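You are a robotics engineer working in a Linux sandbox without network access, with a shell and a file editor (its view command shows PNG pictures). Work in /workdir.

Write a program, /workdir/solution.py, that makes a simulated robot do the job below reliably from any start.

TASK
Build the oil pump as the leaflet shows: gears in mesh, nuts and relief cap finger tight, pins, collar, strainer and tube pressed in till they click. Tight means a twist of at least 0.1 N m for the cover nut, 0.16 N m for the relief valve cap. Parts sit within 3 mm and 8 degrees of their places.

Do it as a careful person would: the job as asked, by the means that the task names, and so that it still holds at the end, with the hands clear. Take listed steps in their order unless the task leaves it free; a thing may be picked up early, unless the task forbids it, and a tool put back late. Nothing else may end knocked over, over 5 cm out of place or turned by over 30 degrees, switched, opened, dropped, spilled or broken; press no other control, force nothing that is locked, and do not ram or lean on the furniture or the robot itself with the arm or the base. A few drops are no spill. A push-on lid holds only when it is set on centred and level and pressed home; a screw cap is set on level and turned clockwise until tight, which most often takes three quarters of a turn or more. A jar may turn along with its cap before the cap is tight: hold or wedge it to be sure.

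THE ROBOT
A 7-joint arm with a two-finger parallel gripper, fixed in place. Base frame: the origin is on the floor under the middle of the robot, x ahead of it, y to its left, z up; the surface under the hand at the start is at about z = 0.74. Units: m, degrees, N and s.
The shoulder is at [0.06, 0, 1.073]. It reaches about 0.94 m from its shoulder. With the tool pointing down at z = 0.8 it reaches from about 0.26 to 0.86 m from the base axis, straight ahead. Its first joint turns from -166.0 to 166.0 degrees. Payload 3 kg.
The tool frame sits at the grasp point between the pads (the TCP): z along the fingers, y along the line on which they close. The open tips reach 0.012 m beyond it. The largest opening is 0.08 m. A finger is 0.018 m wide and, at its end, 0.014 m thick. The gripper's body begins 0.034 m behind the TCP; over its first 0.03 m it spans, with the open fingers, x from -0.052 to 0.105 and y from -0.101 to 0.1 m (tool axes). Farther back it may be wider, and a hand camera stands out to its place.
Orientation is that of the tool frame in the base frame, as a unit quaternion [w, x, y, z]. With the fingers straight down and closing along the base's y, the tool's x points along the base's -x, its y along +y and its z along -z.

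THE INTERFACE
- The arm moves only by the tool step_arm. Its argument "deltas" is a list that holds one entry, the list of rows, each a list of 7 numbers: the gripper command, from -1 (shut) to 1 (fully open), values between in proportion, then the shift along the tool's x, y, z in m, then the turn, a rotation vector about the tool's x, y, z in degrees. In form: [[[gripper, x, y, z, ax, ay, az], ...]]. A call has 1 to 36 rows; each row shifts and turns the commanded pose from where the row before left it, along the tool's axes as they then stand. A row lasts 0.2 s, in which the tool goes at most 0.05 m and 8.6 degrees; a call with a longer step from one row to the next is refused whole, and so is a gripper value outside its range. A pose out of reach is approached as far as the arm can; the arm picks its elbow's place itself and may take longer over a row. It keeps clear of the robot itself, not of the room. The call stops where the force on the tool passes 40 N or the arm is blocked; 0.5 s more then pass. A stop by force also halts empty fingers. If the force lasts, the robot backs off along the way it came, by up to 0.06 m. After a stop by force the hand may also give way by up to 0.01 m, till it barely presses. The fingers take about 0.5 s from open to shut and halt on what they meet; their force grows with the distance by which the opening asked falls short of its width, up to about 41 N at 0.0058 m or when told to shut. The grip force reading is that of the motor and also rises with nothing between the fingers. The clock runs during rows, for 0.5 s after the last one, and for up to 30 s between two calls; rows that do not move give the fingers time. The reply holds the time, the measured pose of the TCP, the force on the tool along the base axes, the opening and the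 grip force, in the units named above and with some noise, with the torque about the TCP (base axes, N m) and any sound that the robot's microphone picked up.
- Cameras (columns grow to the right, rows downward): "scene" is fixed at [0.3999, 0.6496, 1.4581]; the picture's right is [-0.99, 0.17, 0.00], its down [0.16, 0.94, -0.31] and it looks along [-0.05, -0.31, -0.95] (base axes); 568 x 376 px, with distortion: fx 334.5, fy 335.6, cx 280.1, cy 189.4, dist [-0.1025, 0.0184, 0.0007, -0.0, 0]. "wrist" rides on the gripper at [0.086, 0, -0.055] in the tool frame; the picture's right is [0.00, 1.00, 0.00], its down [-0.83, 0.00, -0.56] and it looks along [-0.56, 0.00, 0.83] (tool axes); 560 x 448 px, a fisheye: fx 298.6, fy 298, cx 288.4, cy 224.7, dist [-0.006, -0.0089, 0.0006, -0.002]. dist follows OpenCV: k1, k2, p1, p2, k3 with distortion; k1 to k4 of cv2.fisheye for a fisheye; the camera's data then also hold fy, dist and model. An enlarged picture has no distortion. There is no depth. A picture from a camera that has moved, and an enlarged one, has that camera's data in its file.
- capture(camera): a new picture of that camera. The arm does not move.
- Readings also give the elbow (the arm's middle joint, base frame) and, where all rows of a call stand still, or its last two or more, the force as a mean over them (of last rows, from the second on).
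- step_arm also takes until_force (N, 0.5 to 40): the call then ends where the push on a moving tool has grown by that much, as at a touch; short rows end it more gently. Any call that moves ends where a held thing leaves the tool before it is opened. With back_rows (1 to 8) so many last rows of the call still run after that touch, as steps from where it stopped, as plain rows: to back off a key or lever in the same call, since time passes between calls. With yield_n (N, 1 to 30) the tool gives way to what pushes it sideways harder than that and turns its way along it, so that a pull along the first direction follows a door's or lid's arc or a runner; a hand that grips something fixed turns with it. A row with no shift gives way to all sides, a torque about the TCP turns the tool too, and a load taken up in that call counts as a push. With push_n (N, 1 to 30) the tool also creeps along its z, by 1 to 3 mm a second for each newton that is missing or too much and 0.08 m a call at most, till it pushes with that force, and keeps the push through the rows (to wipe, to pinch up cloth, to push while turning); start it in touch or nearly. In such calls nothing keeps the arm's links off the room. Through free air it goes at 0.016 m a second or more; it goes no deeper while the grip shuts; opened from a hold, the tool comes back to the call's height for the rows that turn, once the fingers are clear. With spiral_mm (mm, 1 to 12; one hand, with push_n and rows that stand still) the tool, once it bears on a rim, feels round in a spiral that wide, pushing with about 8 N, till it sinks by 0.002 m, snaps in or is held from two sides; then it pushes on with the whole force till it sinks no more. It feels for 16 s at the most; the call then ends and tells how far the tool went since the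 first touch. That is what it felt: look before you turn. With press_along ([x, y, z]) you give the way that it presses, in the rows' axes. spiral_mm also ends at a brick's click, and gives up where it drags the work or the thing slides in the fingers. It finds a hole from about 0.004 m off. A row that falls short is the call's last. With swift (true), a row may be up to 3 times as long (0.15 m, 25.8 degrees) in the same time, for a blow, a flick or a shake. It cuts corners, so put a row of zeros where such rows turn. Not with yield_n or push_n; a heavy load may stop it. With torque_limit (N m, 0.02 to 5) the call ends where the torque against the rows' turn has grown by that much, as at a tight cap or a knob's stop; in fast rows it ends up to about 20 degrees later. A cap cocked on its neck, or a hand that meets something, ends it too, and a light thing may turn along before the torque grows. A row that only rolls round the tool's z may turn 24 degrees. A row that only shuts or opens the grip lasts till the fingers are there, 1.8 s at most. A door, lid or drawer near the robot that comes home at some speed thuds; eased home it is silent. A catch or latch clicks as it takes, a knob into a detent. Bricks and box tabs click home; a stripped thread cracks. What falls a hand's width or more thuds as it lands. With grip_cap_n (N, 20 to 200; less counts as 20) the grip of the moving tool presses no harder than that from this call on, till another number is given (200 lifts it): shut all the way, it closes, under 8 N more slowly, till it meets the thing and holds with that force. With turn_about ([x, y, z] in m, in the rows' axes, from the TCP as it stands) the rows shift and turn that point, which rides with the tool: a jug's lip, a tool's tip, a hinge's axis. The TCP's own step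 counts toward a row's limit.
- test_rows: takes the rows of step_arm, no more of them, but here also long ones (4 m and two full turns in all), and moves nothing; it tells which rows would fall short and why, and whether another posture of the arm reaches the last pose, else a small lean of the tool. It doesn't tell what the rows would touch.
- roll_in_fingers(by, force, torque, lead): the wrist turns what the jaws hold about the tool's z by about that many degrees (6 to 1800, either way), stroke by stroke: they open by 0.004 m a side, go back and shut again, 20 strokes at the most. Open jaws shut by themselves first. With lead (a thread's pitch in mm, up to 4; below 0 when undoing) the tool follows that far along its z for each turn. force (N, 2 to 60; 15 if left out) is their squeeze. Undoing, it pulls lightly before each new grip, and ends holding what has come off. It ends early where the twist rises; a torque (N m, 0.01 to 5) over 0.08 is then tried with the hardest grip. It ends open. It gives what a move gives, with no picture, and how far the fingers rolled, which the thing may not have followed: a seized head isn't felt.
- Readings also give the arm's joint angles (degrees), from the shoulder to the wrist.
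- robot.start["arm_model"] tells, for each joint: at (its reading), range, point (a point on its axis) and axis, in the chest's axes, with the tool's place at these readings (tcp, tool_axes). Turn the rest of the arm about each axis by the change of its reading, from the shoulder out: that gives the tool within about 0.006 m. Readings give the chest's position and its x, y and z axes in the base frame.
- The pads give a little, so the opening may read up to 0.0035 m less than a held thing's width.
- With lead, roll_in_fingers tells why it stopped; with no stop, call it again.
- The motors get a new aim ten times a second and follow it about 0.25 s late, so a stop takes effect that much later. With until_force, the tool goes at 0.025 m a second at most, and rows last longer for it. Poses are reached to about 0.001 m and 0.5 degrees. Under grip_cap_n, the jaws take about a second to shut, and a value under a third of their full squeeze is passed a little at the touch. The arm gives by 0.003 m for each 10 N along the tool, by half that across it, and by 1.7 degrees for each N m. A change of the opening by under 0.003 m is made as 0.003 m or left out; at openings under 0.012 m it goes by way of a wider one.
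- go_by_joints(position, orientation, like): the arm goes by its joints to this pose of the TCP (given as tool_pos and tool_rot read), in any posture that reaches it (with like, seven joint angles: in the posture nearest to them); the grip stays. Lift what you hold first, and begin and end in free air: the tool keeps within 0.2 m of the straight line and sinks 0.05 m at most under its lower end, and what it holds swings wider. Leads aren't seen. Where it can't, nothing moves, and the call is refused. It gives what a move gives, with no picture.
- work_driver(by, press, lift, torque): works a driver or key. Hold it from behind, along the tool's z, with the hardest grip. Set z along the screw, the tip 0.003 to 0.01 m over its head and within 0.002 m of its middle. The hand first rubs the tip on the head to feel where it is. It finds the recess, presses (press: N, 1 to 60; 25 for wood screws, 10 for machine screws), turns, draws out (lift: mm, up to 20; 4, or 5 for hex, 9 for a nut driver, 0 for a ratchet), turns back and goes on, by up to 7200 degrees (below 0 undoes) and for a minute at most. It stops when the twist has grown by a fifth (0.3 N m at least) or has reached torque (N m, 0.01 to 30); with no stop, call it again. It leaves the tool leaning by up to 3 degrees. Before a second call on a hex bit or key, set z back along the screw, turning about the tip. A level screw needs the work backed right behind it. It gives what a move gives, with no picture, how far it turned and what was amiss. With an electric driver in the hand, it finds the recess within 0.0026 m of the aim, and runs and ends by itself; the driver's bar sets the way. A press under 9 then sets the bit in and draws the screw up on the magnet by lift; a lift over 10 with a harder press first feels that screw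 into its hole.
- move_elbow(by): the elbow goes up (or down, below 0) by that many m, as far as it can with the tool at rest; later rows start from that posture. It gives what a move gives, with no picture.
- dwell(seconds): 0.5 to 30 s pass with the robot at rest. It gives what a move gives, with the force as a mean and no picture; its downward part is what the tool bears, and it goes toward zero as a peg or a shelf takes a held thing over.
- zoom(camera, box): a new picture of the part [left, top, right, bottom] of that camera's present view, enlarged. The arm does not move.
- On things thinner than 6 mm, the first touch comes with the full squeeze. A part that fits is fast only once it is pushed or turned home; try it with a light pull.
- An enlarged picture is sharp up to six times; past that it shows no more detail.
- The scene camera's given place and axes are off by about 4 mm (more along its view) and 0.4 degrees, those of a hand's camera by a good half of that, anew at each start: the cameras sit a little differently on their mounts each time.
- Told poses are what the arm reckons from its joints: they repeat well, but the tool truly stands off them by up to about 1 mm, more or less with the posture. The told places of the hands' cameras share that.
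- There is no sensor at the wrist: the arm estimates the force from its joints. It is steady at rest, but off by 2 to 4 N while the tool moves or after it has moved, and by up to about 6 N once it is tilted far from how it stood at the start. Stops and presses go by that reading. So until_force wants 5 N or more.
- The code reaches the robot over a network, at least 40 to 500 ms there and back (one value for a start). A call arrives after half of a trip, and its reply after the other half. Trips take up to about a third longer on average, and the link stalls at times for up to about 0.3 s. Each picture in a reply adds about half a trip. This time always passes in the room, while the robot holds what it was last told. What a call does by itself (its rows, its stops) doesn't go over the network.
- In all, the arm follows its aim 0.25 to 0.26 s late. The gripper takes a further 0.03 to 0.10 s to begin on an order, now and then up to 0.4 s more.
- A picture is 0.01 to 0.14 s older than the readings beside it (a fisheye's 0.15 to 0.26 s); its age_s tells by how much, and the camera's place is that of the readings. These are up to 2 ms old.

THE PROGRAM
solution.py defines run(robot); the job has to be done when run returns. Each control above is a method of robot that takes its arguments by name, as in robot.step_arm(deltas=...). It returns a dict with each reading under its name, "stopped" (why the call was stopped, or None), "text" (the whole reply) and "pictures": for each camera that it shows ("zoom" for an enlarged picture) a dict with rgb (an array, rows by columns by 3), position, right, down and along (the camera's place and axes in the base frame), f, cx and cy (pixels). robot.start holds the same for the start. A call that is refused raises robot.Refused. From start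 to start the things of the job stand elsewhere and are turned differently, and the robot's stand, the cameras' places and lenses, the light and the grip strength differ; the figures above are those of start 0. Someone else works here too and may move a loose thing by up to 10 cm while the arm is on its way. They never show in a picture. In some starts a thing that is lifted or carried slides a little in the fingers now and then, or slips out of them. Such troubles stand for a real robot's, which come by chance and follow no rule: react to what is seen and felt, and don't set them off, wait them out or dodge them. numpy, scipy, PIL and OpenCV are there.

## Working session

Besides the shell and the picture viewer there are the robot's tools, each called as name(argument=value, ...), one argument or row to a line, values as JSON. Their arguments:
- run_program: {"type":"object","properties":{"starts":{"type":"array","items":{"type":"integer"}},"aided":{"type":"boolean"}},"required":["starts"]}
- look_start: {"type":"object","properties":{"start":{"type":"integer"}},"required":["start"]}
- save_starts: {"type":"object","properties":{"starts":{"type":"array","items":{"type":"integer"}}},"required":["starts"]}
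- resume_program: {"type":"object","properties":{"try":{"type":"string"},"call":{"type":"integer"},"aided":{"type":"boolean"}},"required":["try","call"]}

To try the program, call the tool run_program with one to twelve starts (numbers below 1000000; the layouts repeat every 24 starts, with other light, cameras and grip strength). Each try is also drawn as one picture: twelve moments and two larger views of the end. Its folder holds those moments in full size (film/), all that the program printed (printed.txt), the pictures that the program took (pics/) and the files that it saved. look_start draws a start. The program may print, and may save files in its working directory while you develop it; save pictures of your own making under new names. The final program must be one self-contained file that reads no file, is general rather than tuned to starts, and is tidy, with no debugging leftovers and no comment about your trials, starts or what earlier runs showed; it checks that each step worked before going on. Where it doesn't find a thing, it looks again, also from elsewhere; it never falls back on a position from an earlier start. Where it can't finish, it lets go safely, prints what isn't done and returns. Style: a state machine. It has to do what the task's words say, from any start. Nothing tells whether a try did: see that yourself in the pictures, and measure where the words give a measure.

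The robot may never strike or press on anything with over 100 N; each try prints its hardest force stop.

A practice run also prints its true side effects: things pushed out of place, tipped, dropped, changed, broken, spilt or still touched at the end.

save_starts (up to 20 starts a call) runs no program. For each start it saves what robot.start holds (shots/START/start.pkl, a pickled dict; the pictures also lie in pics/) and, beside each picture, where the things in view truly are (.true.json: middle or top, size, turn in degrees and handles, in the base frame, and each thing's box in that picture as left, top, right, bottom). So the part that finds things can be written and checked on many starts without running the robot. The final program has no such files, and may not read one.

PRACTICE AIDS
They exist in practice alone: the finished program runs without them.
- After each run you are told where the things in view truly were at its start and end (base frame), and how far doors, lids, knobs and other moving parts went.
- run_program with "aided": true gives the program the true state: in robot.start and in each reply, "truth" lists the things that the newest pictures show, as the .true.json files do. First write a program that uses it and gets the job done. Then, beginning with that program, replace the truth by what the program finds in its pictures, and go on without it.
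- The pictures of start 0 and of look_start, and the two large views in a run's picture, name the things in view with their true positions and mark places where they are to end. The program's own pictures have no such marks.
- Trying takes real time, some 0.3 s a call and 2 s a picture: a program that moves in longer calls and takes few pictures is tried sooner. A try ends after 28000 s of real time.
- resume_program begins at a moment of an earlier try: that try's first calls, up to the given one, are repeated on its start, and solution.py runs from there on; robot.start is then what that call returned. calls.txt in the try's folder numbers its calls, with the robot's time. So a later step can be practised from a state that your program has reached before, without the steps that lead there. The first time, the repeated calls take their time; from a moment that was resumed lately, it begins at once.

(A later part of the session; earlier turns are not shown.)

```bash
cd /workdir; cat dev/src/35_find.py
```

```text
# ---------------------------------------------------------------- finding things in pictures

@dataclass(eq=False)
class Thing:
    name: str
    pose: np.ndarray
    quality: float = 1.0

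    @property
    def shape(self):
        return SHAPES[self.name]

    @property
    def centre(self):
        return apply(self.pose, self.shape.centre)

    @property
    def axis(self):
        return self.pose[:3, 2]


def hand_things(tool, opening):
    fingers = [Thing('finger', tool @ turn(Z, side) @ shift(y=opening / 2)) for side in (0, 180)]
    return fingers + [Thing('palm', tool)]


def silhouette(thing, view, origin=(0, 0), size=None):
    """The thing's outline, filled, in the picture or in a window of it."""
    mask = np.zeros((view.size if size is None else size)[::-1], np.uint8)
    pixels = np.clip(view.project(apply(thing.pose, thing.shape.piece_points)) - origin, -4000, 4000)
    for piece in np.split(np.round(8 * pixels).astype(np.int32), thing.shape.piece_ends):
        cv2.fillConvexPoly(mask, cv2.convexHull(piece), 1, shift=3)
    return mask


def grown(mask, pixels):
    side = 2 * max(int(round(pixels)), 1) + 1
    return cv2.dilate(mask, cv2.getStructuringElement(cv2.MORPH_ELLIPSE, (side, side)))


def window(thing, view, margin):
    """Origin and size of the picture's part that holds the thing, with a margin in pixels."""
    pixels = np.clip(view.project(apply(thing.pose, thing.shape.piece_points)), -600, 1200)
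    low = np.floor(pixels.min(0) - margin).astype(int)
    return low, np.ceil(pixels.max(0) + margin).astype(int) - low + 1


def cut(image, origin, size):
    """A window of the image; zero where it sticks out."""
    part = np.zeros(size[::-1], np.float32)
    (x0, y0), (x1, y1) = np.maximum(origin, 0), np.minimum(origin + size, image.shape[::-1])
    if x1 > x0 and y1 > y0:
        part[y0 - origin[1]:y1 - origin[1], x0 - origin[0]:x1 - origin[0]] = image[y0:y1, x0:x1]
    return part


class Evidence:
    """Which pixels of a view speak for a thing of some colour (1), against it (-1) or tell nothing (0)."""

    def __init__(self, view, known, ground):
        self.view, self.tallies = view, {}
        self.occluders = [t for t in known if t.name not in BOARDS and view.sees(t.centre, -t.shape.radius)]
        self.occluders += hand_things(view.tool, view.opening)
        self.open = np.ones(view.size[::-1], np.int8)
        labels = [Thing('label', board.pose @ shift(y=board.shape.low[1])) for board in ground.boards]
        for thing in self.occluders + [label for label in labels if view.sees(label.centre, -40)]:
            fringe = 14 * view.scale(thing.centre) if thing.name == 'leaflet' else 2
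            self.open[grown(silhouette(thing, view), min(fringe, 30)) > 0] = 0
        rows, columns = np.mgrid[0:view.size[1]:4, 0:view.size[0]:4]
        spots = view.on_plane(np.c_[columns.ravel(), rows.ravel()] + 1.5, ground.table)
        on_bench = ground.margin(spots) > 3
        for thing in known:
            if thing.name == 'leaflet':
                along, behind, _ = apply(inverse(thing.pose), spots).T
                on_bench &= (np.abs(along) > 230) | (behind < 0)
        self.bench = cv2.resize(on_bench.reshape(rows.shape).astype(np.float32), tuple(view.size.tolist())) > 0.5

    def votes(self, colour):
        if colour not in self.tallies:
            region = self.open if colour == 'white' else self.open * self.bench
            against = region * ~self.view.shows(AKIN[colour]) if colour in AKIN else region
            self.tallies[colour] = np.where(self.view.shows(colour), region, -against)
        return self.tallies[colour]

    def denies(self, thing):
        """Whether the view shows plainly that the thing is not there."""
        if not self.view.sees(thing.centre, thing.shape.radius):
            return False
        return self.votes(KINDS[thing.name].colour)[silhouette(thing, self.view) > 0].mean() < -0.6

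    def hiders(self):
        return [(thing.shape, thing.pose) for thing in self.occluders]


def agreement(votes, mask, rim):
    """How well a filled outline, with the rim around it, matches the votes at each place: 1 at best."""
    own, other = np.maximum(votes, 0), np.maximum(-votes, 0)
    hits, misses, spill = (cv2.matchTemplate(a, b.astype(np.float32), cv2.TM_CCORR)
                           for a, b in ((own, mask), (other, mask), (own, rim)))
    return hits / (0.85 * (hits + misses) + 0.15 * mask.sum() + spill + 1e-3)


def template(thing, view):
    width = np.clip(0.25 * thing.shape.radius, 3, 12) * view.scale(thing.centre)
    origin, size = window(thing, view, width + 2)
    mask = silhouette(thing, view, origin, size)
    return origin, size, mask, grown(mask, width) - grown(mask, 1)


def slide(thing, view, votes, reach):
    """The thing moved level to where its outline fits the votes best, within reach (pixels); and how well."""
    origin, size, mask, rim = template(thing, view)
    reach = np.ceil(np.broadcast_to(reach, 2)).astype(int)
    scores = agreement(cut(votes, origin - reach, size + 2 * reach), mask, rim)
    _, best, _, place = cv2.minMaxLoc(scores)
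    centre = view.on_plane(view.project(thing.centre) + place - reach, thing.centre[2])[0]
    return Thing(thing.name, shift(*(centre - thing.centre)) @ thing.pose, best)


def attitudes(name):
    """The ways in which a thing of that kind may lie about."""
    kind = KINDS[name]
    for tilt in kind.tilts:
        period = kind.period if tilt % 180 == 0 else 180 if tilt == 90 and kind.reversible else 360
        for yaw in np.arange(0, period or 1, 12 if period < 90 else 15):
            yield turn(Z, yaw) @ turn(Y if name != 'leaflet' else X, tilt)


def proposals(name, evidence, ground, rivals=()):
    """Rough poses for such a thing, one for each tilt at each patch of its colour that no two rival views show better."""
    view, shape, kind = evidence.view, SHAPES[name], KINDS[name]
    votes = evidence.votes(kind.colour)
    patches = cv2.morphologyEx((votes > 0).astype(np.uint8), cv2.MORPH_OPEN, np.ones((3, 3), np.uint8))
    _, _, boxes, _ = cv2.connectedComponentsWithStats(patches)
    thin, medium, long = np.sort(shape.high - shape.low)
    least = medium * (thin if name in PARTS else long / 2)
    found = []
    for left, top, width, height, area in boxes[1:]:
        middle = (left + width / 2, top + height / 2)
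        spot = view.on_plane(middle, ground.table + 15)[0]
        better = sum(rival.margin(spot) > view.margin(spot) for rival in rivals)
        if area < 0.3 * least * view.scale(spot) ** 2 or better > 1:
            continue
        best = {}
        for attitude in attitudes(name):
            thing = Thing(name, attitude)
            for _ in range(2):
                place = view.on_plane(middle, max(thing.centre[2], ground.table))[0]
                thing = ground.lower(Thing(name, shift(*(place - thing.centre)) @ thing.pose))
            spare = np.abs(np.array([width, height]) - window(thing, view, 0)[1])
            thing = slide(thing, view, votes, spare / 2 + 3)
            tilt = round(angle_between(attitude[:3, 2], Z))
            if tilt not in best or thing.quality > best[tilt].quality:
                best[tilt] = thing
        for thing in best.values():
            if thing.quality > 0.4:
                found += [slide(rest, view, votes, 4) for rest in resting_poses(thing, ground)]
    return found


def resting_poses(thing, ground):
    """How the thing may rest at about this place: one way on even ground, several at an edge."""
    if thing.name not in PARTS or np.ptp(ground.height(apply(thing.pose, 1.2 * thing.shape.hull - 0.2 * thing.shape.centre))) == 0:
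        return [ground.lower(thing)]
    rests = [ground.lower(thing)]
    for offset in [np.zeros(3)] + [3 * level(angle) for angle in range(0, 360, 90)]:
        rest = ground.settle(Thing(thing.name, shift(*offset) @ thing.pose))
        if not any(angle_between(rest.axis, other.axis) < 6 and abs(rest.centre[2] - other.centre[2]) < 3 for other in rests):
            rests.append(rest)
    return rests


def judge(thing, evidences):
    """Sets the thing's quality, 0 to 1, from how its outline, edges and brightness bear out in the views."""
    kind, fills, shades, weights = KINDS[thing.name], [], [], []
    for evidence in evidences:
        origin, size, mask, rim = template(thing, evidence.view)
        votes = cut(evidence.votes(kind.colour), origin, size)
        seen = np.abs(votes[mask > 0]).sum() / max(mask.sum(), 1)
        if seen > 0.25:
            fills.append(agreement(votes, mask, rim).item())
            shades.append(np.median(cut(evidence.view.shade, origin, size)[mask * cut(evidence.open, origin, size) > 0]))
            weights.append(seen ** 2)
    if not fills:
        return Thing(thing.name, thing.pose, 0.0)
    hiders = {evidence.view: evidence.hiders() for evidence in evidences}
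    support = edge_support(thing.shape, thing.pose, list(hiders), hiders.get)
    shade = np.average(shades, weights=weights)
    off_shade = max(kind.shade[0] - shade, shade - kind.shade[1], 0)
    return Thing(thing.name, thing.pose, np.average(fills, weights=weights) * np.sqrt(support) * np.exp(-2 * off_shade))


def right_way_round(thing, views, occluders):
    """Of the poses in which the part looks nearly the same, the one that its telling detail bears out best."""
    if thing.name not in TWINS:
        return thing
    detail, twins = TWINS[thing.name]
    poses = [thing.pose @ twin for twin in twins]
    return Thing(thing.name, max(poses, key=lambda T: edge_support(detail, T, views, occluders)), thing.quality)


def refine(thing, evidences, ground):
    """Fits a roughly placed part to the edges in the views that show it best."""
    evidences = [e for e in evidences if e.view.sees(thing.centre, -thing.shape.radius / 3)]
    evidences = sorted(evidences, key=lambda e: -e.view.scale(thing.centre) * max(e.view.margin(thing.centre), 1) ** 0.3)
    hiders = {evidence.view: evidence.hiders() for evidence in evidences[:4]}
    views, shape, T, period = list(hiders), thing.shape, thing.pose, KINDS[thing.name].period
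    step = 60 / shape.radius
    stages = [((2, 2, 0, 0, 0, 9 if thing.axis[2] < 0.95 or period == 360 else 0), np.eye(3))]
    if 0 < period < 360:
        stages.insert(0, ((1, 1, 0, 0, 0, period / 2), T[:3, :3]))
    for ranges, axes in stages:
        poses = nearby(T, apply(T, shape.centre), ranges, (1, 1, 1, 1, 1, step), axes)
        T = poses[search(shape, poses, views, 0.5, hiders.get).argmax()]
    reaches = (2.5, 1.5, 1, 0.7, 0.5)
    T = fit(shape, T, views, reaches, (30, 30, 30 if len(views) > 1 else 0.1, 30, 30, 60), occluders=hiders.get)
    free = right_way_round(Thing(thing.name, T), views, hiders.get)
    rest = ground.settle(free)
    afloat = np.linalg.norm(rest.centre - free.centre)
    rest = judge(Thing(thing.name, fit(shape, rest.pose, views, reaches[1:], RESTING, occluders=hiders.get)), evidences[:4])
    free = judge(free, evidences[:4])
    free.quality *= np.interp(afloat, (3, 9), (0.93, 0.8))
    return max(rest, free, key=lambda t: t.quality)


def climb(thing, evidences):
    """Shifts and turns a large thing on the table while the match of its outline improves."""
    def match(T):
        total = 0
        for evidence in evidences:
            votes = evidence.votes(KINDS[thing.name].colour)
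            total += votes[silhouette(Thing(thing.name, T), evidence.view) > 0].sum()
        return total

    T, best = thing.pose, match(thing.pose)
    for size in thing.shape.radius * np.array([0.2, 0.1, 0.05, 0.02, 0.01]):
        angle = np.degrees(size / thing.shape.radius)
        for _ in range(12):
            moves = [shift(*size * level(a)) for a in range(0, 360, 45)]
            moves += [about(T[:3, 3], turn(Z, a)) for a in (angle, -angle)]
            scores = [match(move @ T) for move in moves]
            if max(scores) <= best:
                break
            T, best = moves[int(np.argmax(scores))] @ T, max(scores)
    return Thing(thing.name, T, best)


def find_large(name, views, known, ground):
    """Finds the body, a board or the leaflet in wide views."""
    evidences = [Evidence(view, known, ground) for view in views]
    rough = sorted((t for e in evidences for t in proposals(name, e, ground)), key=lambda t: -t.quality)[:3]
    starts = [Thing(name, t.pose @ turn(Z, spin)) for t in rough for spin in ([0, 180] if name == 'body' else [0])]
    if name == 'leaflet':
        starts = [ground.lower(Thing(name, shift(*t.centre) @ turn(Z, heading(t.centre) - 90) @ turn(X, 60)
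                                      @ shift(*-t.shape.centre))) for t in rough]
    if not starts:
        return None
    found = (judge(climb(thing, evidences), evidences) for thing in starts)
    return max(found, key=lambda thing: thing.quality)


def alike(a, b, distance=4.0):
    same_axis = angle_between(a.axis, b.axis) < 15 or KINDS[a.name].reversible and angle_between(a.axis, -b.axis) < 15
    same_turn = KINDS[a.name].period < 360 or angle_between(a.pose[:3, 0], b.pose[:3, 0]) < 20
    return np.linalg.norm(a.centre - b.centre) < distance and same_axis and same_turn


def overlap(a, b):
    small, large = sorted((a, b), key=lambda thing: thing.shape.radius)
    if np.linalg.norm(a.centre - b.centre) > a.shape.radius + b.shape.radius:
        return False
    inner = small.shape.centre + 0.7 * (small.shape.skin - small.shape.centre)
    return (large.shape.contains(apply(inverse(large.pose) @ small.pose, inner)).mean() > 0.1
            or np.linalg.norm(a.centre - b.centre) < 0.6 * small.shape.radius)


def detect(wanted, views, known, ground, ruled_out=()):
    """Finds the wanted parts (a name for each piece) in the views, beside the known things: large ones first."""
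    found = []
    for large in (True, False):
        names = [name for name in wanted if (SHAPES[name].radius > 26) == large]
        evidences = [Evidence(view, known + found, ground) for view in views]
        candidates = [thing for name in sorted(set(names)) for thing in
                      candidates_for(name, 3 + 3 * names.count(name), evidences, ground) if thing.quality > 0.5]
        found += assign(names, [thing for thing in candidates
                                if sum(other.name == thing.name and alike(thing, other) for other in ruled_out) < 2])
    return found


def candidates_for(name, most, evidences, ground):
    views = [evidence.view for evidence in evidences]
    distinct = []
    for thing in sorted((t for e in evidences for t in proposals(name, e, ground, views)), key=lambda t: -t.quality):
        if not any(alike(thing, other, 2.0) for other in distinct):
            distinct.append(thing)
    judged = sorted((judge_roughly(thing, evidences) for thing in distinct[:3 * most]), key=lambda t: -t.quality)
    return [refine(thing, evidences, ground) for thing in judged[:most]]


def assign(names, candidates):
    """Gives each name at most one candidate and each place at most one name, for the best total quality."""
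    places = []
    for thing in sorted(candidates, key=lambda t: -t.quality):
        place = next((place for place in places if overlap(thing, next(iter(place.values())))), None)
        if place is None:
            places.append({thing.name: thing})
        else:
            place.setdefault(thing.name, thing)
    gains = np.array([[place[name].quality if name in place else 0 for place in places] for name in names])
    rows, columns = linear_sum_assignment(gains.reshape(len(names), len(places)), maximize=True)
    return [places[column][names[row]] for row, column in zip(rows, columns) if gains[row, column] > 0]


def judge_roughly(thing, evidences):
    """The thing with its outline's mean agreement in all views that show it as its quality."""
    scores = [slide(thing, e.view, e.votes(KINDS[thing.name].colour), 3).quality
              for e in evidences if e.view.sees(thing.centre, thing.shape.radius / 2)]
    return Thing(thing.name, thing.pose, np.mean([thing.quality] + scores))


class Ground:
    """The bench's top: its height, the outline of its mat and the boards that things may lie on."""

    def __init__(self, table, views):
        self.table = table
        points = []
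        for view in views:
            mat = (view.shows('mat') & (view.shade > -0.8)).astype(np.uint8)
            _, labels, stats, _ = cv2.connectedComponentsWithStats(cv2.erode(mat, np.ones((3, 3), np.uint8)))
            large = 1 + np.flatnonzero(stats[1:, 4] > 0.2 * stats[1:, 4].max(initial=0))
            points.append(view.on_plane(np.argwhere(np.isin(labels, large))[:, ::-1], table))
        self.outline = cv2.boxPoints(cv2.minAreaRect(np.vstack(points)[:, :2].astype(np.float32))).astype(float)
        self.lay([])

    def margin(self, points):
        """How far inside the mat's outline each point lies."""
        sides = unit(np.roll(self.outline, -1, axis=0) - self.outline)
        inward = sides[:, ::-1] * [-1, 1]
        inward *= np.sign((self.outline.mean(0) - self.outline[0]) @ inward[0])
        return (np.asarray(points)[..., :2] @ inward.T - np.sum(self.outline * inward, axis=1)).min(-1)

    def lay(self, things):
        """Draws the height map anew, with these level things on the table."""
        self.boards = [thing for thing in things if thing.name in BOARDS]
        self.corner = self.outline.min(0) - 50
        self.relief = np.zeros(np.ceil(np.ptp(self.outline, axis=0) + 100).astype(int)[::-1], np.uint8)
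        tops = [apply(t.pose, solid.vertices()[-1]) for t in things for solid in t.shape.solids if not solid.hole]
        for top in sorted(tops, key=lambda top: top[0, 2]):
            ring = np.round(8 * (top[:, :2] - self.corner)).astype(np.int32)
            cv2.fillConvexPoly(self.relief, ring, int(round(top[0, 2] - self.table)), shift=3)

    def height(self, points):
        cells = np.clip(np.round(points[..., :2] - self.corner).astype(int), 0, np.array(self.relief.shape[::-1]) - 1)
        return self.table + self.relief[cells[..., 1], cells[..., 0]]

    def lower(self, thing):
        """The thing raised or lowered until it just touches the ground."""
        points = apply(thing.pose, thing.shape.hull)
        floor = self.height(points) if thing.name in PARTS else self.table
        return Thing(thing.name, shift(z=np.max(floor - points[:, 2])) @ thing.pose, thing.quality)

    def settle(self, thing):
        """The thing lowered and tipped as far as its weight would tip it."""
        def weight_point(t):
            return apply(t.pose, t.shape.weight_point)

        thing = self.lower(thing)
        side = unit(np.cross(Z, thing.axis))
        axes = [side, -side] if abs(thing.axis[2]) < 0.7 else [level(a) for a in range(0, 360, 30)]
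        for angle in (4, 1):
            for _ in range(12):
                tipped = [self.lower(Thing(thing.name, about(weight_point(thing), turn(axis, angle)) @ thing.pose,
                                           thing.quality)) for axis in axes]
                lowest = min(tipped, key=lambda t: weight_point(t)[2])
                if weight_point(lowest)[2] > weight_point(thing)[2] - 0.005 * angle:
                    break
                thing = lowest
        return thing
```

```bash
cd /workdir; cat dev/src/40_arm.py dev/src/45_space.py
```

```text
# ---------------------------------------------------------------- the arm

class Kinematics:
    """Forward and inverse kinematics from the arm model that the robot tells at the start."""

    def __init__(self, start):
        model = start['arm_model']
        chest = pose(np.array(start['chest axes']).T, 1000 * np.array(start['chest position']))
        self.zero, self.limits = np.array(model['at']), np.array(model['range'])
        self.points = apply(chest, 1000 * np.array(model['point']))
        self.axes = unit(np.array(model['axis']) @ chest[:3, :3].T)
        self.tool = chest @ pose(Rotation.from_matrix(np.array(model['tool_axes']).T).as_matrix(),
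                                 1000 * np.array(model['tcp']))
        self.shoulder = self.points[1]
        self.cross = np.array([np.cross(np.eye(3), axis) for axis in self.axes])
        self.square = self.cross @ self.cross

    def forward(self, q):
        angle = np.radians(q - self.zero)[:, None, None]
        turns = np.eye(3) + np.sin(angle) * self.cross + (1 - np.cos(angle)) * self.square
        R, t = np.eye(3), np.zeros(3)
        points, axes = np.empty((7, 3)), np.empty((7, 3))
        for i in range(7):
            points[i], axes[i] = R @ self.points[i] + t, R @ self.axes[i]
            R = R @ turns[i]
            t = points[i] - R @ self.points[i]
        return pose(R, t) @ self.tool, points, axes

    def within_reach(self, T):
        """A quick test, from the wrist's distance to the shoulder."""
        to_shoulder = self.shoulder - (T[:3, 3] - 210.4 * T[:3, 2])
        along = to_shoulder @ T[:3, 2]
        return np.hypot(np.linalg.norm(to_shoulder - along * T[:3, 2]) - 88, along) < 717

    def solve(self, T, seed, comfort=0.3):
        """Joint angles for the pose, found from the seed, or None."""
        q = np.array(seed, float)
        low, high = self.limits[:, 0] + 5, self.limits[:, 1] - 5
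        low[3] = 30
        for k in range(40):
            now, points, axes = self.forward(q)
            error = np.r_[(T[:3, 3] - now[:3, 3]) / 300, cv2.Rodrigues(T[:3, :3] @ now[:3, :3].T)[0].ravel()]
            if np.abs(error).max() < 1e-3 and (k > 8 or not comfort):
                return q
            J = np.vstack([np.cross(axes, now[:3, 3] - points).T / 300, axes.T])
            right = J.T @ np.linalg.inv(J @ J.T + 1e-3 * np.eye(6))
            step = np.degrees(right @ error)
            if comfort and k < 10:
                wish = np.clip(q, low + 25, high - 25) - q
                wish[2] -= 0.5 * q[2]
                step += comfort * (wish - right @ (J @ wish))
            q = np.clip(q + step * min(1, 25 / max(np.abs(step).max(), 1e-9)), low, high)
        return None

    def postures(self, T):
        """Elbow-up joint angles that reach the pose."""
        if not self.within_reach(T):
            return []
        azimuth = heading(T[:3, 3] - 200 * T[:3, 2] - self.shoulder)
        wrists = [(0, 50)] if T[2, 2] < -0.8 else [(0, 50), (100, 70), (-100, 70)]
        found = []
        for twist, bend in wrists:
            seed = np.array([azimuth, 20, 0, 110, twist, bend, 0.0])
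            start = self.forward(seed)[0]
            x = inverse(start)[:3, :3] @ (swing(T[:3, 2], start[:3, 2]) @ T)[:3, 0]
            seed[6] = wrap(heading(x) + 45) - 45
            q = self.solve(T, np.clip(seed, *self.limits.T))
            if q is not None and all(np.abs(q - other).max() > 15 for other in found):
                found.append(q)
        return found

    def strain(self, q):
        """Grows as joints near their ends or the arm its full stretch."""
        room = np.minimum(q - self.limits[:, 0], self.limits[:, 1] - q)
        return np.sum(np.maximum(0, 1 - room / 25) ** 2) + max(0, 1 - (q[3] - 30) / 30) ** 2 + (q[2] / 120) ** 2


class Arm:
    """The robot's controls in mm and base-frame poses; keeps track of the commanded pose."""

    def __init__(self, robot):
        self.robot = robot
        self.kinematics = Kinematics(robot.start)
        self.offset, self.sightings, self.clicks = np.zeros(3), [], 0
        self._read(robot.start)
        self.aim, self.asked = self.tool, 80.0
        wrist = robot.start['pictures']['wrist']
        self.lens = {key: wrist[key] for key in ('f', 'fy', 'cx', 'cy', 'dist')}
        self.frame = np.array(wrist['rgb'].shape[1::-1])
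        self.camera = Camera(inverse(pose(self.kinematics.tool[:3, :3], self.tool[:3, 3])) @ told_camera_pose(wrist))

    def _read(self, reply):
        w, x, y, z = reply['tool_rot']
        self.tool = pose(Rotation.from_quat([x, y, z, w]).as_matrix(), 1000 * np.array(reply['tool_pos']) + self.offset)
        self.joints = np.array(reply['joint angles'], float)
        self.force = np.array(reply.get('mean force', reply['ft_force']), float)
        self.opening = 1000 * reply['opening']
        self.clicks += any(sound in str(reply.get('heard')) for sound in ('snap', 'click'))
        return reply

    def _rows(self, poses):
        rows, last = [], self.aim
        for T in poses:
            step = inverse(last) @ T
            rows.append([self.asked / 40 - 1, *(step[:3, 3] / 1000), *rotation_vector(step)])
            last = T
        return [[[float(value) for value in row] for row in rows]]

    def follow(self, poses, **options):
        """Runs one row for each pose; tells whether all of them ran."""
        for first in range(0, len(poses), 36):
            part = poses[first:first + 36]
            reply = self._read(self.robot.step_arm(deltas=self._rows(part), **options))
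            self.aim = self.tool if reply['stopped'] else part[-1]
            if reply['stopped']:
                return False
        return True

    def line(self, target, stride=30.0, start=None):
        """Poses along the straight way to the target, stride mm apart at the most."""
        start = self.aim if start is None else start
        way, spin = target[:3, 3] - start[:3, 3], rotation_vector(target @ inverse(start))
        count = int(max(1, np.ceil(np.linalg.norm(way) / stride), np.ceil(np.linalg.norm(spin) / 8)))
        return [pose(cv2.Rodrigues(np.radians(spin * s))[0] @ start[:3, :3], start[:3, 3] + way * s)
                for s in np.arange(1, count + 1) / count]

    def move(self, target, stride=30.0, rest=0, **options):
        if not rest and np.allclose(target, self.aim, atol=1e-6):
            return True
        return self.follow(self.line(target, stride) + [target] * rest, **options)

    def jump(self, target, joints, splits=2):
        """Goes by the joints; a move that is refused is made in halves, and at last along a straight line."""
        x, y, z, w = Rotation.from_matrix(target[:3, :3]).as_quat()
        position = (target[:3, 3] - self.offset) / 1000
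        try:
            reply = self._read(self.robot.go_by_joints(position=position.tolist(), like=np.array(joints).tolist(),
                                                       orientation=np.array([w, x, y, z]).tolist()))
        except self.robot.Refused:
            if not splits:
                return self.move(target)
            middle = (self.joints + joints) / 2
            return (self.jump(self.kinematics.forward(middle)[0], middle, splits - 1)
                    and self.jump(target, joints, splits - 1))
        self.aim = self.tool if reply['stopped'] else target
        return not reply['stopped']

    def feel_for_hole(self, force):
        """Feels round on a rim till the held part sinks, and pushes it on with the force."""
        down = self.aim[:3, :3].T @ -Z
        if self.follow([self.aim] * 8, push_n=force, spiral_mm=3, press_along=down.tolist()):
            self.jump(self.tool, self.joints)

    def roll(self, degrees, thread):
        """Turns what is between the fingers clockwise; gives how far they rolled and whether the twist stopped them."""
        reply = self._read(self.robot.roll_in_fingers(by=float(degrees), force=18, torque=thread.torque,
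                                                      lead=thread.pitch))
        self.aim, self.asked = self.tool, self.opening
        return reply.get('fingers rolled', 0), 'twist' in (reply['stopped'] or '')

    def set_opening(self, width, **options):
        self.asked = float(np.clip(width, 0, 80))
        return self.follow([self.aim], **options)

    def rest(self, seconds=0.5):
        self._read(self.robot.dwell(seconds=seconds))

    def picture(self, point, size):
        """An enlarged wrist picture that shows size mm around the point."""
        local = apply(inverse(self.tool @ self.camera.mount @ self.camera.correction), point)
        lens = self.lens
        matrix = np.array([[lens['f'], 0, lens['cx']], [0, lens['fy'], lens['cy']], [0, 0, 1]], float)
        middle = cv2.fisheye.distortPoints(np.array([[local[:2] / local[2]]]), matrix, np.array(lens['dist'], float))
        half = np.clip(lens['f'] * np.arctan(size / 2 / np.linalg.norm(local)), self.frame[0] / 12, self.frame[1] / 2)
        middle = np.clip(middle.ravel(), half, self.frame - half)
        reply = self.robot.zoom(camera='wrist', box=[float(v) for v in (*(middle - half), *(middle + half))])
        view = View(reply['pictures']['zoom'], self.camera, self.opening)
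        self._align(view)
        return view

    def _align(self, view):
        """Takes up the small offset between the told places of the tool and of its camera; the camera's count."""
        R = self.tool[:3, :3]
        gap = view.told[:3, 3] - self.tool[:3, 3] + self.offset
        self.sightings.append(np.c_[R, np.eye(3), gap])
        rows = np.vstack([*self.sightings, np.c_[np.zeros((3, 3)), 0.7 * np.eye(3), np.zeros(3)]])
        self.camera.mount[:3, 3] = np.linalg.lstsq(rows[:, :6], rows[:, 6], rcond=None)[0][:3]
        change = shift(*gap - R @ self.camera.mount[:3, 3] - self.offset)
        self.offset, self.tool, self.aim = self.offset + change[:3, 3], change @ self.tool, change @ self.aim


def tool_down(yaw, tilt=0.0):
    """Fingers down with the camera's side towards yaw; a positive tilt lowers that side."""
    x = level(yaw)
    return pose(np.column_stack([x, np.cross(-Z, x), -Z])) @ turn(Y, -tilt)


# ---------------------------------------------------------------- free space

def box_points(x0, x1, y0, y1, z0, z1, spacing):
    """Points on the faces of a box."""
    ticks = [np.linspace(a, b, int(np.ceil((b - a) / spacing)) + 1) for a, b in ((x0, x1), (y0, y1), (z0, z1))]
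    grid = np.stack(np.meshgrid(*ticks), -1).reshape(-1, 3)
    return grid[np.any((grid == grid.min(0)) | (grid == grid.max(0)), axis=1)]


def tube_points(radius, z0, z1, spacing):
    ring = radius * circle_points(np.arange(0, 360, np.degrees(spacing / radius)))
    return np.vstack([np.c_[ring, np.full(len(ring), z)] for z in np.arange(z0, z1 + 1, spacing)])


PAD_MIDDLE = 2.8  # along the tool's z
FINGER = np.vstack([box_points(-9, 9, 0, 14.5, -6.2, 12, 3), box_points(-10, 10, 9, 22, -14, -6, 3.4),
                    box_points(-11, 11, 11, 28, -36, -14, 4.4)])
HAND = np.vstack([box_points(-23, 23, -101, 101, -60, -35, 9), box_points(-32, 32, -101, 101, -104, -60, 11),
                  box_points(-53, -26, -16, 16, -90, -48, 9), box_points(32, 88, -15, 15, -85, -60, 10),
                  apply(shift(86, 0, -55) @ turn(Y, -34), box_points(-12, 12, -15, 15, -24, 1, 9)),
                  tube_points(46, -160, -100, 12), tube_points(58, -260, -164, 16)])
BALL = unit(np.array([d for d in itertools.product((-1, 0, 1), (-1, 0, 1), (-1, 0)) if any(d)], float))
TIGHT, WIDE, LOOSE = 2, 8, 25  # sideways gaps to keep: for fingers, for the hand, and on the way


def finger_points(opening):
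    one = FINGER + [0, opening / 2, 0]
    return np.vstack([one, one * [1, -1, 1]])


class Space:
    """Height maps of the bench with all that is on it, widened by each gap; things not yet found may be unknown mm high."""

    def __init__(self, ground, kinematics, unknown=0):
        self.ground, self.kinematics = ground, kinematics
        self.corner = ground.outline.min(0) - 200
        self.bare = np.full(np.ceil(np.ptp(ground.outline, axis=0) + 400).astype(int)[::-1], 150, np.uint8)
        middle = ground.outline.mean(0)
        known = ground.outline + 70 * unit(ground.outline - middle)
        front = np.argsort(np.linalg.norm(known, axis=1))[:2]
        across = unit(known[front].mean(0) - middle)
        known = cv2.convexHull(np.vstack([known, known[front] + 900 * across]).astype(np.float32))
        cv2.fillConvexPoly(self.bare, np.round(known - self.corner).astype(np.int32), unknown)
        self.patches, self.things, self.maps = {}, None, {}

    def _patch(self, thing):
        """Corner and heights of the part of each map that the thing covers."""
        points = apply(thing.pose, thing.shape.fine_skin) - [*self.corner, self.ground.table]
        cells = np.round(points[:, :2]).astype(int)
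        low = cells.min(0) - LOOSE - 4
        heights = np.zeros((cells.max(0) - low + LOOSE + 5)[::-1], np.uint8)
        np.maximum.at(heights, tuple((cells - low).T[::-1]), np.clip(np.ceil(points[:, 2]), 0, 255).astype(np.uint8))
        heights = cv2.morphologyEx(heights, cv2.MORPH_CLOSE, np.ones((5, 5), np.uint8))
        return low, {gap: grown(heights, gap) for gap in (TIGHT, WIDE, LOOSE)}

    def fill(self, things):
        """Draws the maps with these things in them."""
        if things == self.things:
            return
        self.things = list(things)
        self.maps = {gap: self.bare.copy() for gap in (TIGHT, WIDE, LOOSE)}
        for thing in things:
            key = (thing.name, thing.pose.round(1).tobytes())
            if key not in self.patches:
                self.patches[key] = self._patch(thing)
            low, patches = self.patches[key]
            for gap, patch in patches.items():
                x0, y0 = np.maximum(low, 0)
                part = self.maps[gap][y0:max(low[1] + patch.shape[0], 0), x0:max(low[0] + patch.shape[1], 0)]
                np.maximum(part, patch[y0 - low[1]:, x0 - low[0]:][:part.shape[0], :part.shape[1]], out=part)

    def top(self, points, gap):
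        cells = np.clip((points[..., :2] - self.corner + 0.5).astype(int), 0, np.array(self.bare.shape[::-1]) - 1)
        return self.ground.table + self.maps[gap][cells[..., 1], cells[..., 0]]

    def depth(self, points, gap):
        """How far the points would have to rise to be clear; below 0 if they are."""
        return float(np.max(self.top(points, gap) - points[:, 2]))

    def rise(self, tool, *openings):
        """How far the hand would have to rise from that pose to work there with these openings."""
        fingers = apply(tool, np.vstack([finger_points(opening) for opening in openings]))
        return max(self.depth(fingers, TIGHT) + 1, self.depth(apply(tool, HAND), WIDE) + 3)

    def link_depth(self, joints):
        _, points, axes = self.kinematics.forward(joints)
        elbow, wrist = points[3], points[4]
        centres = [elbow + s * (wrist - elbow) for s in (0, 0.25, 0.5, 0.75, 1)]
        centres += [centre + side * axes[5] for centre in centres[3:] for side in (-65, 65)]
        return self.depth((np.array(centres)[:, None] + 58 * BALL).reshape(-1, 3), LOOSE) + 8

    def travel_rise(self, tool, opening, load):
        """How far the hand, with the load's points (tool frame), would have to rise to be free to travel."""
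        points = np.vstack([finger_points(opening)[::7], HAND[::3], load])
        return self.depth(apply(tool, points), LOOSE) + 25
```

```bash
cd /workdir; cat dev/src/50_plan.py
```

```text
# ---------------------------------------------------------------- planning

@dataclass
class Band:
    """A stretch of a part, along its axis, that the pads can close on, and the directions in which they can."""
    bottom: float
    top: float
    width: float
    period: float = 0   # the directions come that many degrees apart; any will do if 0
    phase: float = 0


# The first band of each part is the one by which it is fitted.
BANDS = {
    'pin': [Band(0, 22, 11.8)],
    'spindle': [Band(0, 50, 14)],
    'idler gear': [Band(0, 25, 45.8, 36, 18)],
    'drive gear': [Band(45, 70, 14), Band(10, 35, 45.8, 36, 18)],
    'cover': [Band(12, 25.4, 27.9, 180, 90)],
    'nut': [Band(2.5, 12, 13, 60)],
    'plunger': [Band(0, 22, 16)],
    'spring': [Band(0, 29.4, 13.8)],
    'cap': [Band(3, 21, 30, 60)],
    'sprocket': [Band(7, 17, 28), Band(0, 6, 53.4)],
    'collar': [Band(0, 12, 22)],
    'tube': [Band(22, 60, 19)],
    'strainer': [Band(68, 82, 56), Band(27, 47, 20)],
}
# For parts that lie: where their end faces are, and how far above the axis the pads take them.
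ENDS = {'pin': (0, 22, 0), 'spindle': (0, 50, 0), 'idler gear': (0, 25, 12), 'drive gear': (10, 35, 19),
        'nut': (0.5, 12, 0), 'plunger': (0, 22, 0), 'spring': (0.5, 29.4, 0), 'cap': (0, 24, 0), 'collar': (0, 12, 2),
        'tube': (0, 60, 0)}
TILTS = (0, 12, 19, 25, 31, -12, -24, -34, -44)


@dataclass
class Stance:
    """A pose of the tool with joint angles that reach it."""
    tool: np.ndarray
    joints: np.ndarray
    cost: float
    hold: 'Hold' = None


@dataclass
class Hold:
    """A part in the fingers: its pose in the tool's frame, its width there and an opening that clears it."""
    name: str
    pose: np.ndarray
    width: float
    clear: float

    @property
    def load(self):
        return apply(self.pose, SHAPES[self.name].hull[::5])


def raised(T, height):
    return shift(z=height) @ T


def lean_of(T):
    return angle_between(T[:3, 2], Z)


def frames(thing):
    """The thing's pose, and the one with its ends changed over where they are alike."""
    flipped = thing.pose @ about(thing.shape.centre, turn(X, 180))
    return [thing.pose, flipped] if KINDS[thing.name].reversible else [thing.pose]


def upright(thing):
    return min(frames(thing), key=lean_of)


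def tipping_angle(shape):
    foot = shape.corners[shape.corners[:, 2] < shape.low[2] + 0.2]
    return np.degrees(np.arctan2(np.abs(foot[:, :2]).max(0).min(), shape.weight_point[2]))


def tool_at(point, closing, tilt):
    """The tool with its pads' middle at the point, closing along that direction and tilted about it."""
    x = unit(np.cross(closing, -Z))
    return pose(np.column_stack([x, closing, np.cross(x, closing)]), point) @ turn(Y, -tilt) @ shift(z=-PAD_MIDDLE)


def pad_reach(tilt):
    """How far below their middle the tilted pads end."""
    return 9.2 * np.abs(level(tilt)).sum()


def closings(T, band):
    directions = [T[:3, :3] @ level(yaw) for yaw in np.arange(0, 360, band.period or 15) + band.phase]
    return [direction for direction in directions if abs(direction[2]) < 0.27]


def fitting_grips(thing, bite):
    """Tool poses from straight above, with bite mm of the part between the pads: (tool, width, how far it may rise)."""
    T, band = upright(thing), BANDS[thing.name][0]
    if lean_of(T) < 6:
        for closing in closings(T, band):
            point = apply(T, [0, 0, band.top - bite + pad_reach(0)])
            yield tool_at(point, level(heading(closing)), 0), band.width, min(bite - 7, 4)


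def moving_grips(thing):
    """Tool poses in which the part can be carried, however it lies: (tool, width, how far it may rise)."""
    T = upright(thing)
    lean = lean_of(T)
    if abs(lean - 90) > 45:
        for band, tilt in itertools.product(BANDS[thing.name], TILTS):
            bite, sign = min(band.top - band.bottom, 15), np.sign(90 - lean)
            point = apply(T, [0, 0, (band.top if sign > 0 else band.bottom) + sign * (pad_reach(tilt) - bite)])
            for closing in closings(T, band):
                yield tool_at(point, closing, tilt), band.width, bite - 6 - abs(tilt) / 20
        return
    across = unit(np.cross(Z, T[:3, 2]))
    for tilt, side in itertools.product(TILTS, (1, -1)):
        give = pad_reach(tilt) - 3 - min(abs(tilt), 24) / 16
        for band in BANDS[thing.name]:
            inset = min(4, (band.top - band.bottom) / 2)
            for height in np.linspace(band.bottom + inset, band.top - inset, int((band.top - band.bottom) // 10) + 1):
                yield tool_at(apply(T, [0, 0, height]), side * across, tilt), band.width, give
        if thing.name in ENDS and abs(lean - 90) < 22:
            bottom, top, above = ENDS[thing.name]
            for aside in (0, 5, -5):
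                point = apply(T, [0, 0, (bottom + top) / 2]) + above * np.cross(T[:3, 2], across) + aside * across
                yield tool_at(point, side * T[:3, 2], tilt), top - bottom, give


def awkward_grips(thing):
    """The same grips with the tool rolled to one side, or turned so that the closing pads have to turn the part."""
    for tool, width, give in moving_grips(thing):
        middle = apply(tool, [0, 0, PAD_MIDDLE])
        for roll in (-24, -16, -8, 8, 16, 24):
            yield about(middle, turn(level(heading(tool[:3, 1]) + 90), roll)) @ tool, width, give
        if abs(lean_of(thing.pose) - 90) < 45:
            for skew in (-24, -12, 12, 24):
                yield about(middle, turn(Z, skew)) @ tool, width + abs(skew) / 5, give


def fouls(thing, tool, width, opening):
    """Whether the part itself is in the way of the hand, or of the pads as they close."""
    x, y, z = apply(inverse(tool) @ thing.pose, thing.shape.hull).T
    pads = (np.abs(x) < 9.5) & (z < 12) & (z > -7) & (np.abs(y) > width / 2 + 2)
    fingers = (np.abs(x) < 12) & (z <= -7) & (np.abs(y) > width / 2 + 8) & (np.abs(y) < opening / 2 + 30)
    palm = z < np.interp(x, (-60, -56, -28, -25, 25, 28, 66, 70), (-200, -45, -45, -32, -32, -55, -55, -40))
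    return (pads | fingers | palm).any()


def on_floor(name, attitude):
    """The pose of a part in that attitude, its middle over the origin and its lowest point just above it."""
    R = pose(attitude[:3, :3])
    return shift(*-apply(R, SHAPES[name].centre)[:2], 0.3 - apply(R, SHAPES[name].hull)[:, 2].min()) @ R


def righted(hold, overturned=False):
    """The attitude nearest upright in which the hand can let the part go on the bench; None if it would fall back."""
    if KINDS[hold.name].reversible and hold.pose[:3, 2] @ (X - Z) < 0:
        hold.pose = hold.pose @ about(SHAPES[hold.name].centre, turn(X, 180))
    axis = unit(np.cross(hold.pose[2, :3], -Z))
    for lean in np.arange(0, 112 if overturned else 0.55 * tipping_angle(SHAPES[hold.name]), 2):
        tool = on_floor(hold.name, turn(axis, lean)) @ inverse(hold.pose)
        sunk = max(3 - apply(tool, HAND)[:, 2].min(), 1 - apply(tool, finger_points(hold.width + 6))[:, 2].min())
        if sunk < (9 if overturned else 0):
            return turn(axis, lean)
    return None


class Planner:
    """Chooses grips, places and ways that keep the robot clear of all it knows of."""

    def __init__(self, space):
        self.space, self.kinematics = space, space.kinematics

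    def stances(self, options, near, most):
        """Stances, the cheapest first, for the best of the options (cost, tool, hold) that the arm reaches."""
        found = []
        options = sorted((o for o in options if self.kinematics.within_reach(o[1])), key=lambda option: option[0])
        for tried, (cost, tool, hold) in enumerate(options):
            if tried >= (most if found else 4 * most):
                break
            for q in self.kinematics.postures(tool):
                above = self.kinematics.solve(raised(tool, 125), q, 0)
                if above is not None and self.space.link_depth(q) < 0:
                    strain = max(self.kinematics.strain(q), self.kinematics.strain(above))
                    if strain < 0.9:
                        found.append(Stance(tool, q, cost + 1.5 * strain + np.abs(q - near).max() / 300, hold))
        return sorted(found, key=lambda stance: stance.cost)

    def pick_options(self, thing, grips):
        """Those of the grips that there is room for, as (cost, tool, hold)."""
        options = []
        for tool, width, give in grips:
            if not self.kinematics.within_reach(tool):
                continue
            for gap, penalty in ((14, 0), (9, 0.3), (5, 1.0)):
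                opening = min(width + gap, 80)
                rise = max(self.space.rise(tool, width, opening), 0)
                while rise <= give and fouls(thing, raised(tool, rise), width, opening):
                    rise += 1.5
                if rise <= give:
                    tool = raised(tool, rise)
                    crowded = self.space.depth(apply(tool, finger_points(opening)), WIDE) > 0
                    askew = angle_between(tool[:3, 2], -Z) / 60 + 3 * abs(tool[2, 1])
                    askew += np.hypot(*(tool[:3, 3] - apply(thing.pose, thing.shape.weight_point))[:2]) / 100
                    hold = Hold(thing.name, inverse(tool) @ upright(thing), width, opening)
                    options.append((penalty + 0.3 * crowded + rise / 15 + askew, tool, hold))
                    break
        return options

    def places(self, hold, goals, near, spare):
        """Stances for bringing the held part to one of the goals (cost, pose), or to within spare mm above it."""
        options = []
        for cost, goal in goals:
            tool = goal @ inverse(hold.pose)
            if self.kinematics.within_reach(tool):
                rise = max(self.space.rise(tool, hold.width + 6), 0)
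                if rise <= spare:
                    options.append((cost + rise / 12, raised(tool, rise), hold))
        return self.stances(options, near, 10)

    def free_spots(self, around):
        """Bare places on the mat that the arm reaches with ease, the handiest first."""
        ground = self.space.ground
        ticks = np.arange(-600, 601, 25)
        spots = np.array([[*(around[:2] + offset), ground.table] for offset in itertools.product(ticks, ticks)])
        reach = np.linalg.norm((spots - self.kinematics.shoulder)[:, :2], axis=1)
        spots = spots[(ground.margin(spots) > 60) & (reach > 400) & (reach < 720)]
        rim = np.array([r * level(angle) for r in (5, 15) for angle in range(0, 360, 30)])
        spots = spots[(self.space.top(spots[:, None] + rim, LOOSE) == ground.table).all(1)]
        wide = np.array([r * level(angle) for r in (50, 90, 130) for angle in range(0, 360, 20)])
        clutter = np.clip(self.space.top(spots[:, None] + wide, LOOSE) - ground.table - 8, 0, 50).mean(1)
        spots = spots[np.argsort(np.linalg.norm(spots - around, axis=1) + 40 * clutter)]
        apart = []
        for spot in spots:
            if all(np.linalg.norm(spot - other) > 55 for other in apart) and len(apart) < 16:
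                apart.append(spot)
        return apart

    def set_downs(self, hold, attitude, spots, near, drop=0.5):
        """Stances for setting the held part down, turned any way about the vertical from that attitude."""
        attitude, hull, ground = on_floor(hold.name, attitude), SHAPES[hold.name].hull[::3], self.space.ground
        for first in range(0, len(spots), 2):
            goals = [(0.1 * k, shift(*spot) @ turn(Z, yaw) @ attitude)
                     for k, spot in enumerate(spots[first:first + 2]) for yaw in range(0, 360, 20)]
            goals = [(cost, goal) for cost, goal in goals if self.space.top(apply(goal, hull), WIDE).max() == ground.table
                     and ground.margin(apply(goal, hull)).min() > 15]
            stances = self.places(hold, goals, near, drop)
            if stances:
                return stances
        return []

    def to_fit(self, thing, seat, goals, near):
        """A pick from which the part can go straight to its seat, or None."""
        for pick in self.stances(self.pick_options(thing, fitting_grips(thing, seat.bite)), near, 12)[:6]:
            if self.places(pick.hold, goals, pick.joints, seat.spare):
                return pick
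        return None

    def to_stand(self, thing, near):
        """A pick from which the part can be set down nearer upright, on a free spot; or None."""
        overturned = lean_of(upright(thing)) > 135
        options = []
        for cost, tool, hold in self.pick_options(thing, moving_grips(thing)):
            attitude = righted(hold, overturned)
            if attitude is not None:
                options.append((cost + lean_of(attitude) / tipping_angle(thing.shape), tool, hold))
        spots = self.free_spots(thing.centre) if options else []
        for pick in self.stances(options, near, 16)[:4]:
            if self.set_downs(pick.hold, righted(pick.hold, overturned), spots, pick.joints, 10 if overturned else 0.5):
                return pick
        return None

    def to_shift(self, thing, near):
        """A pick from which the part can be laid elsewhere as it lies, or None."""
        for grips in (moving_grips, awkward_grips):
            picks = self.stances(self.pick_options(thing, grips(thing)), near, 16)
            if picks:
                return picks[0]
        return None

    def lay_down(self, hold, attitude, spots, near):
        """A stance for laying the held part where it can be stood up from, or None."""
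        fallback = None
        for first in range(0, len(spots), 2):
            for stance in self.set_downs(hold, attitude, spots[first:first + 2], near, 4)[:4]:
                fallback = fallback or stance
                if self.to_stand(self.space.ground.lower(Thing(hold.name, stance.tool @ hold.pose)), stance.joints):
                    return stance
        return fallback

    def way(self, start, end, opening, load):
        """Joint angles to pass on a clear way by the joints, arched by the shoulder as far as need be; or None."""
        shoulder = np.eye(7)[1]
        routes = [[start, end]]
        for lift in (5, 10, 17, 26, 38):
            routes += [[start, (start + end) / 2 - lift * shoulder, end],
                       [start, start - lift * shoulder, end - lift * shoulder, end]]
        for route in routes:
            stops = []
            for a, b in zip(route, route[1:]):
                leg = self.leg(a, b, opening, load)
                if leg is None:
                    break
                stops += leg
            else:
                return stops
        return None

    def leg(self, start, end, opening, load):
        """Stops that cut a move by the joints into nearly straight pieces; None if it isn't clear."""
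        count = int(np.abs(end - start).max() // 24 + 1) * 6
        path = start + np.linspace(0, 1, count + 1)[:, None] * (end - start)
        tools = [self.kinematics.forward(q)[0] for q in path]
        if (any(self.space.travel_rise(tool, opening, load) > 10 for tool in tools)
                or any(self.space.link_depth(q) > 0 for q in path[::2]) or end[1] < self.kinematics.limits[1, 0] + 5):
            return None
        places = np.array([tool[:3, 3] for tool in tools])
        for pieces in (1, 2, 3, 6):
            ends = np.arange(pieces + 1) * count // pieces
            if all(straight_enough(places[a:b + 1]) for a, b in zip(ends, ends[1:])):
                return list(path[ends[1:]])
        return None


def straight_enough(places):
    chord = places[0] + np.linspace(0, 1, len(places))[:, None] * (places[-1] - places[0])
    return np.linalg.norm(places - chord, axis=1).max() < 150 and places[:, 2].min() > places[[0, -1], 2].min() - 30
```

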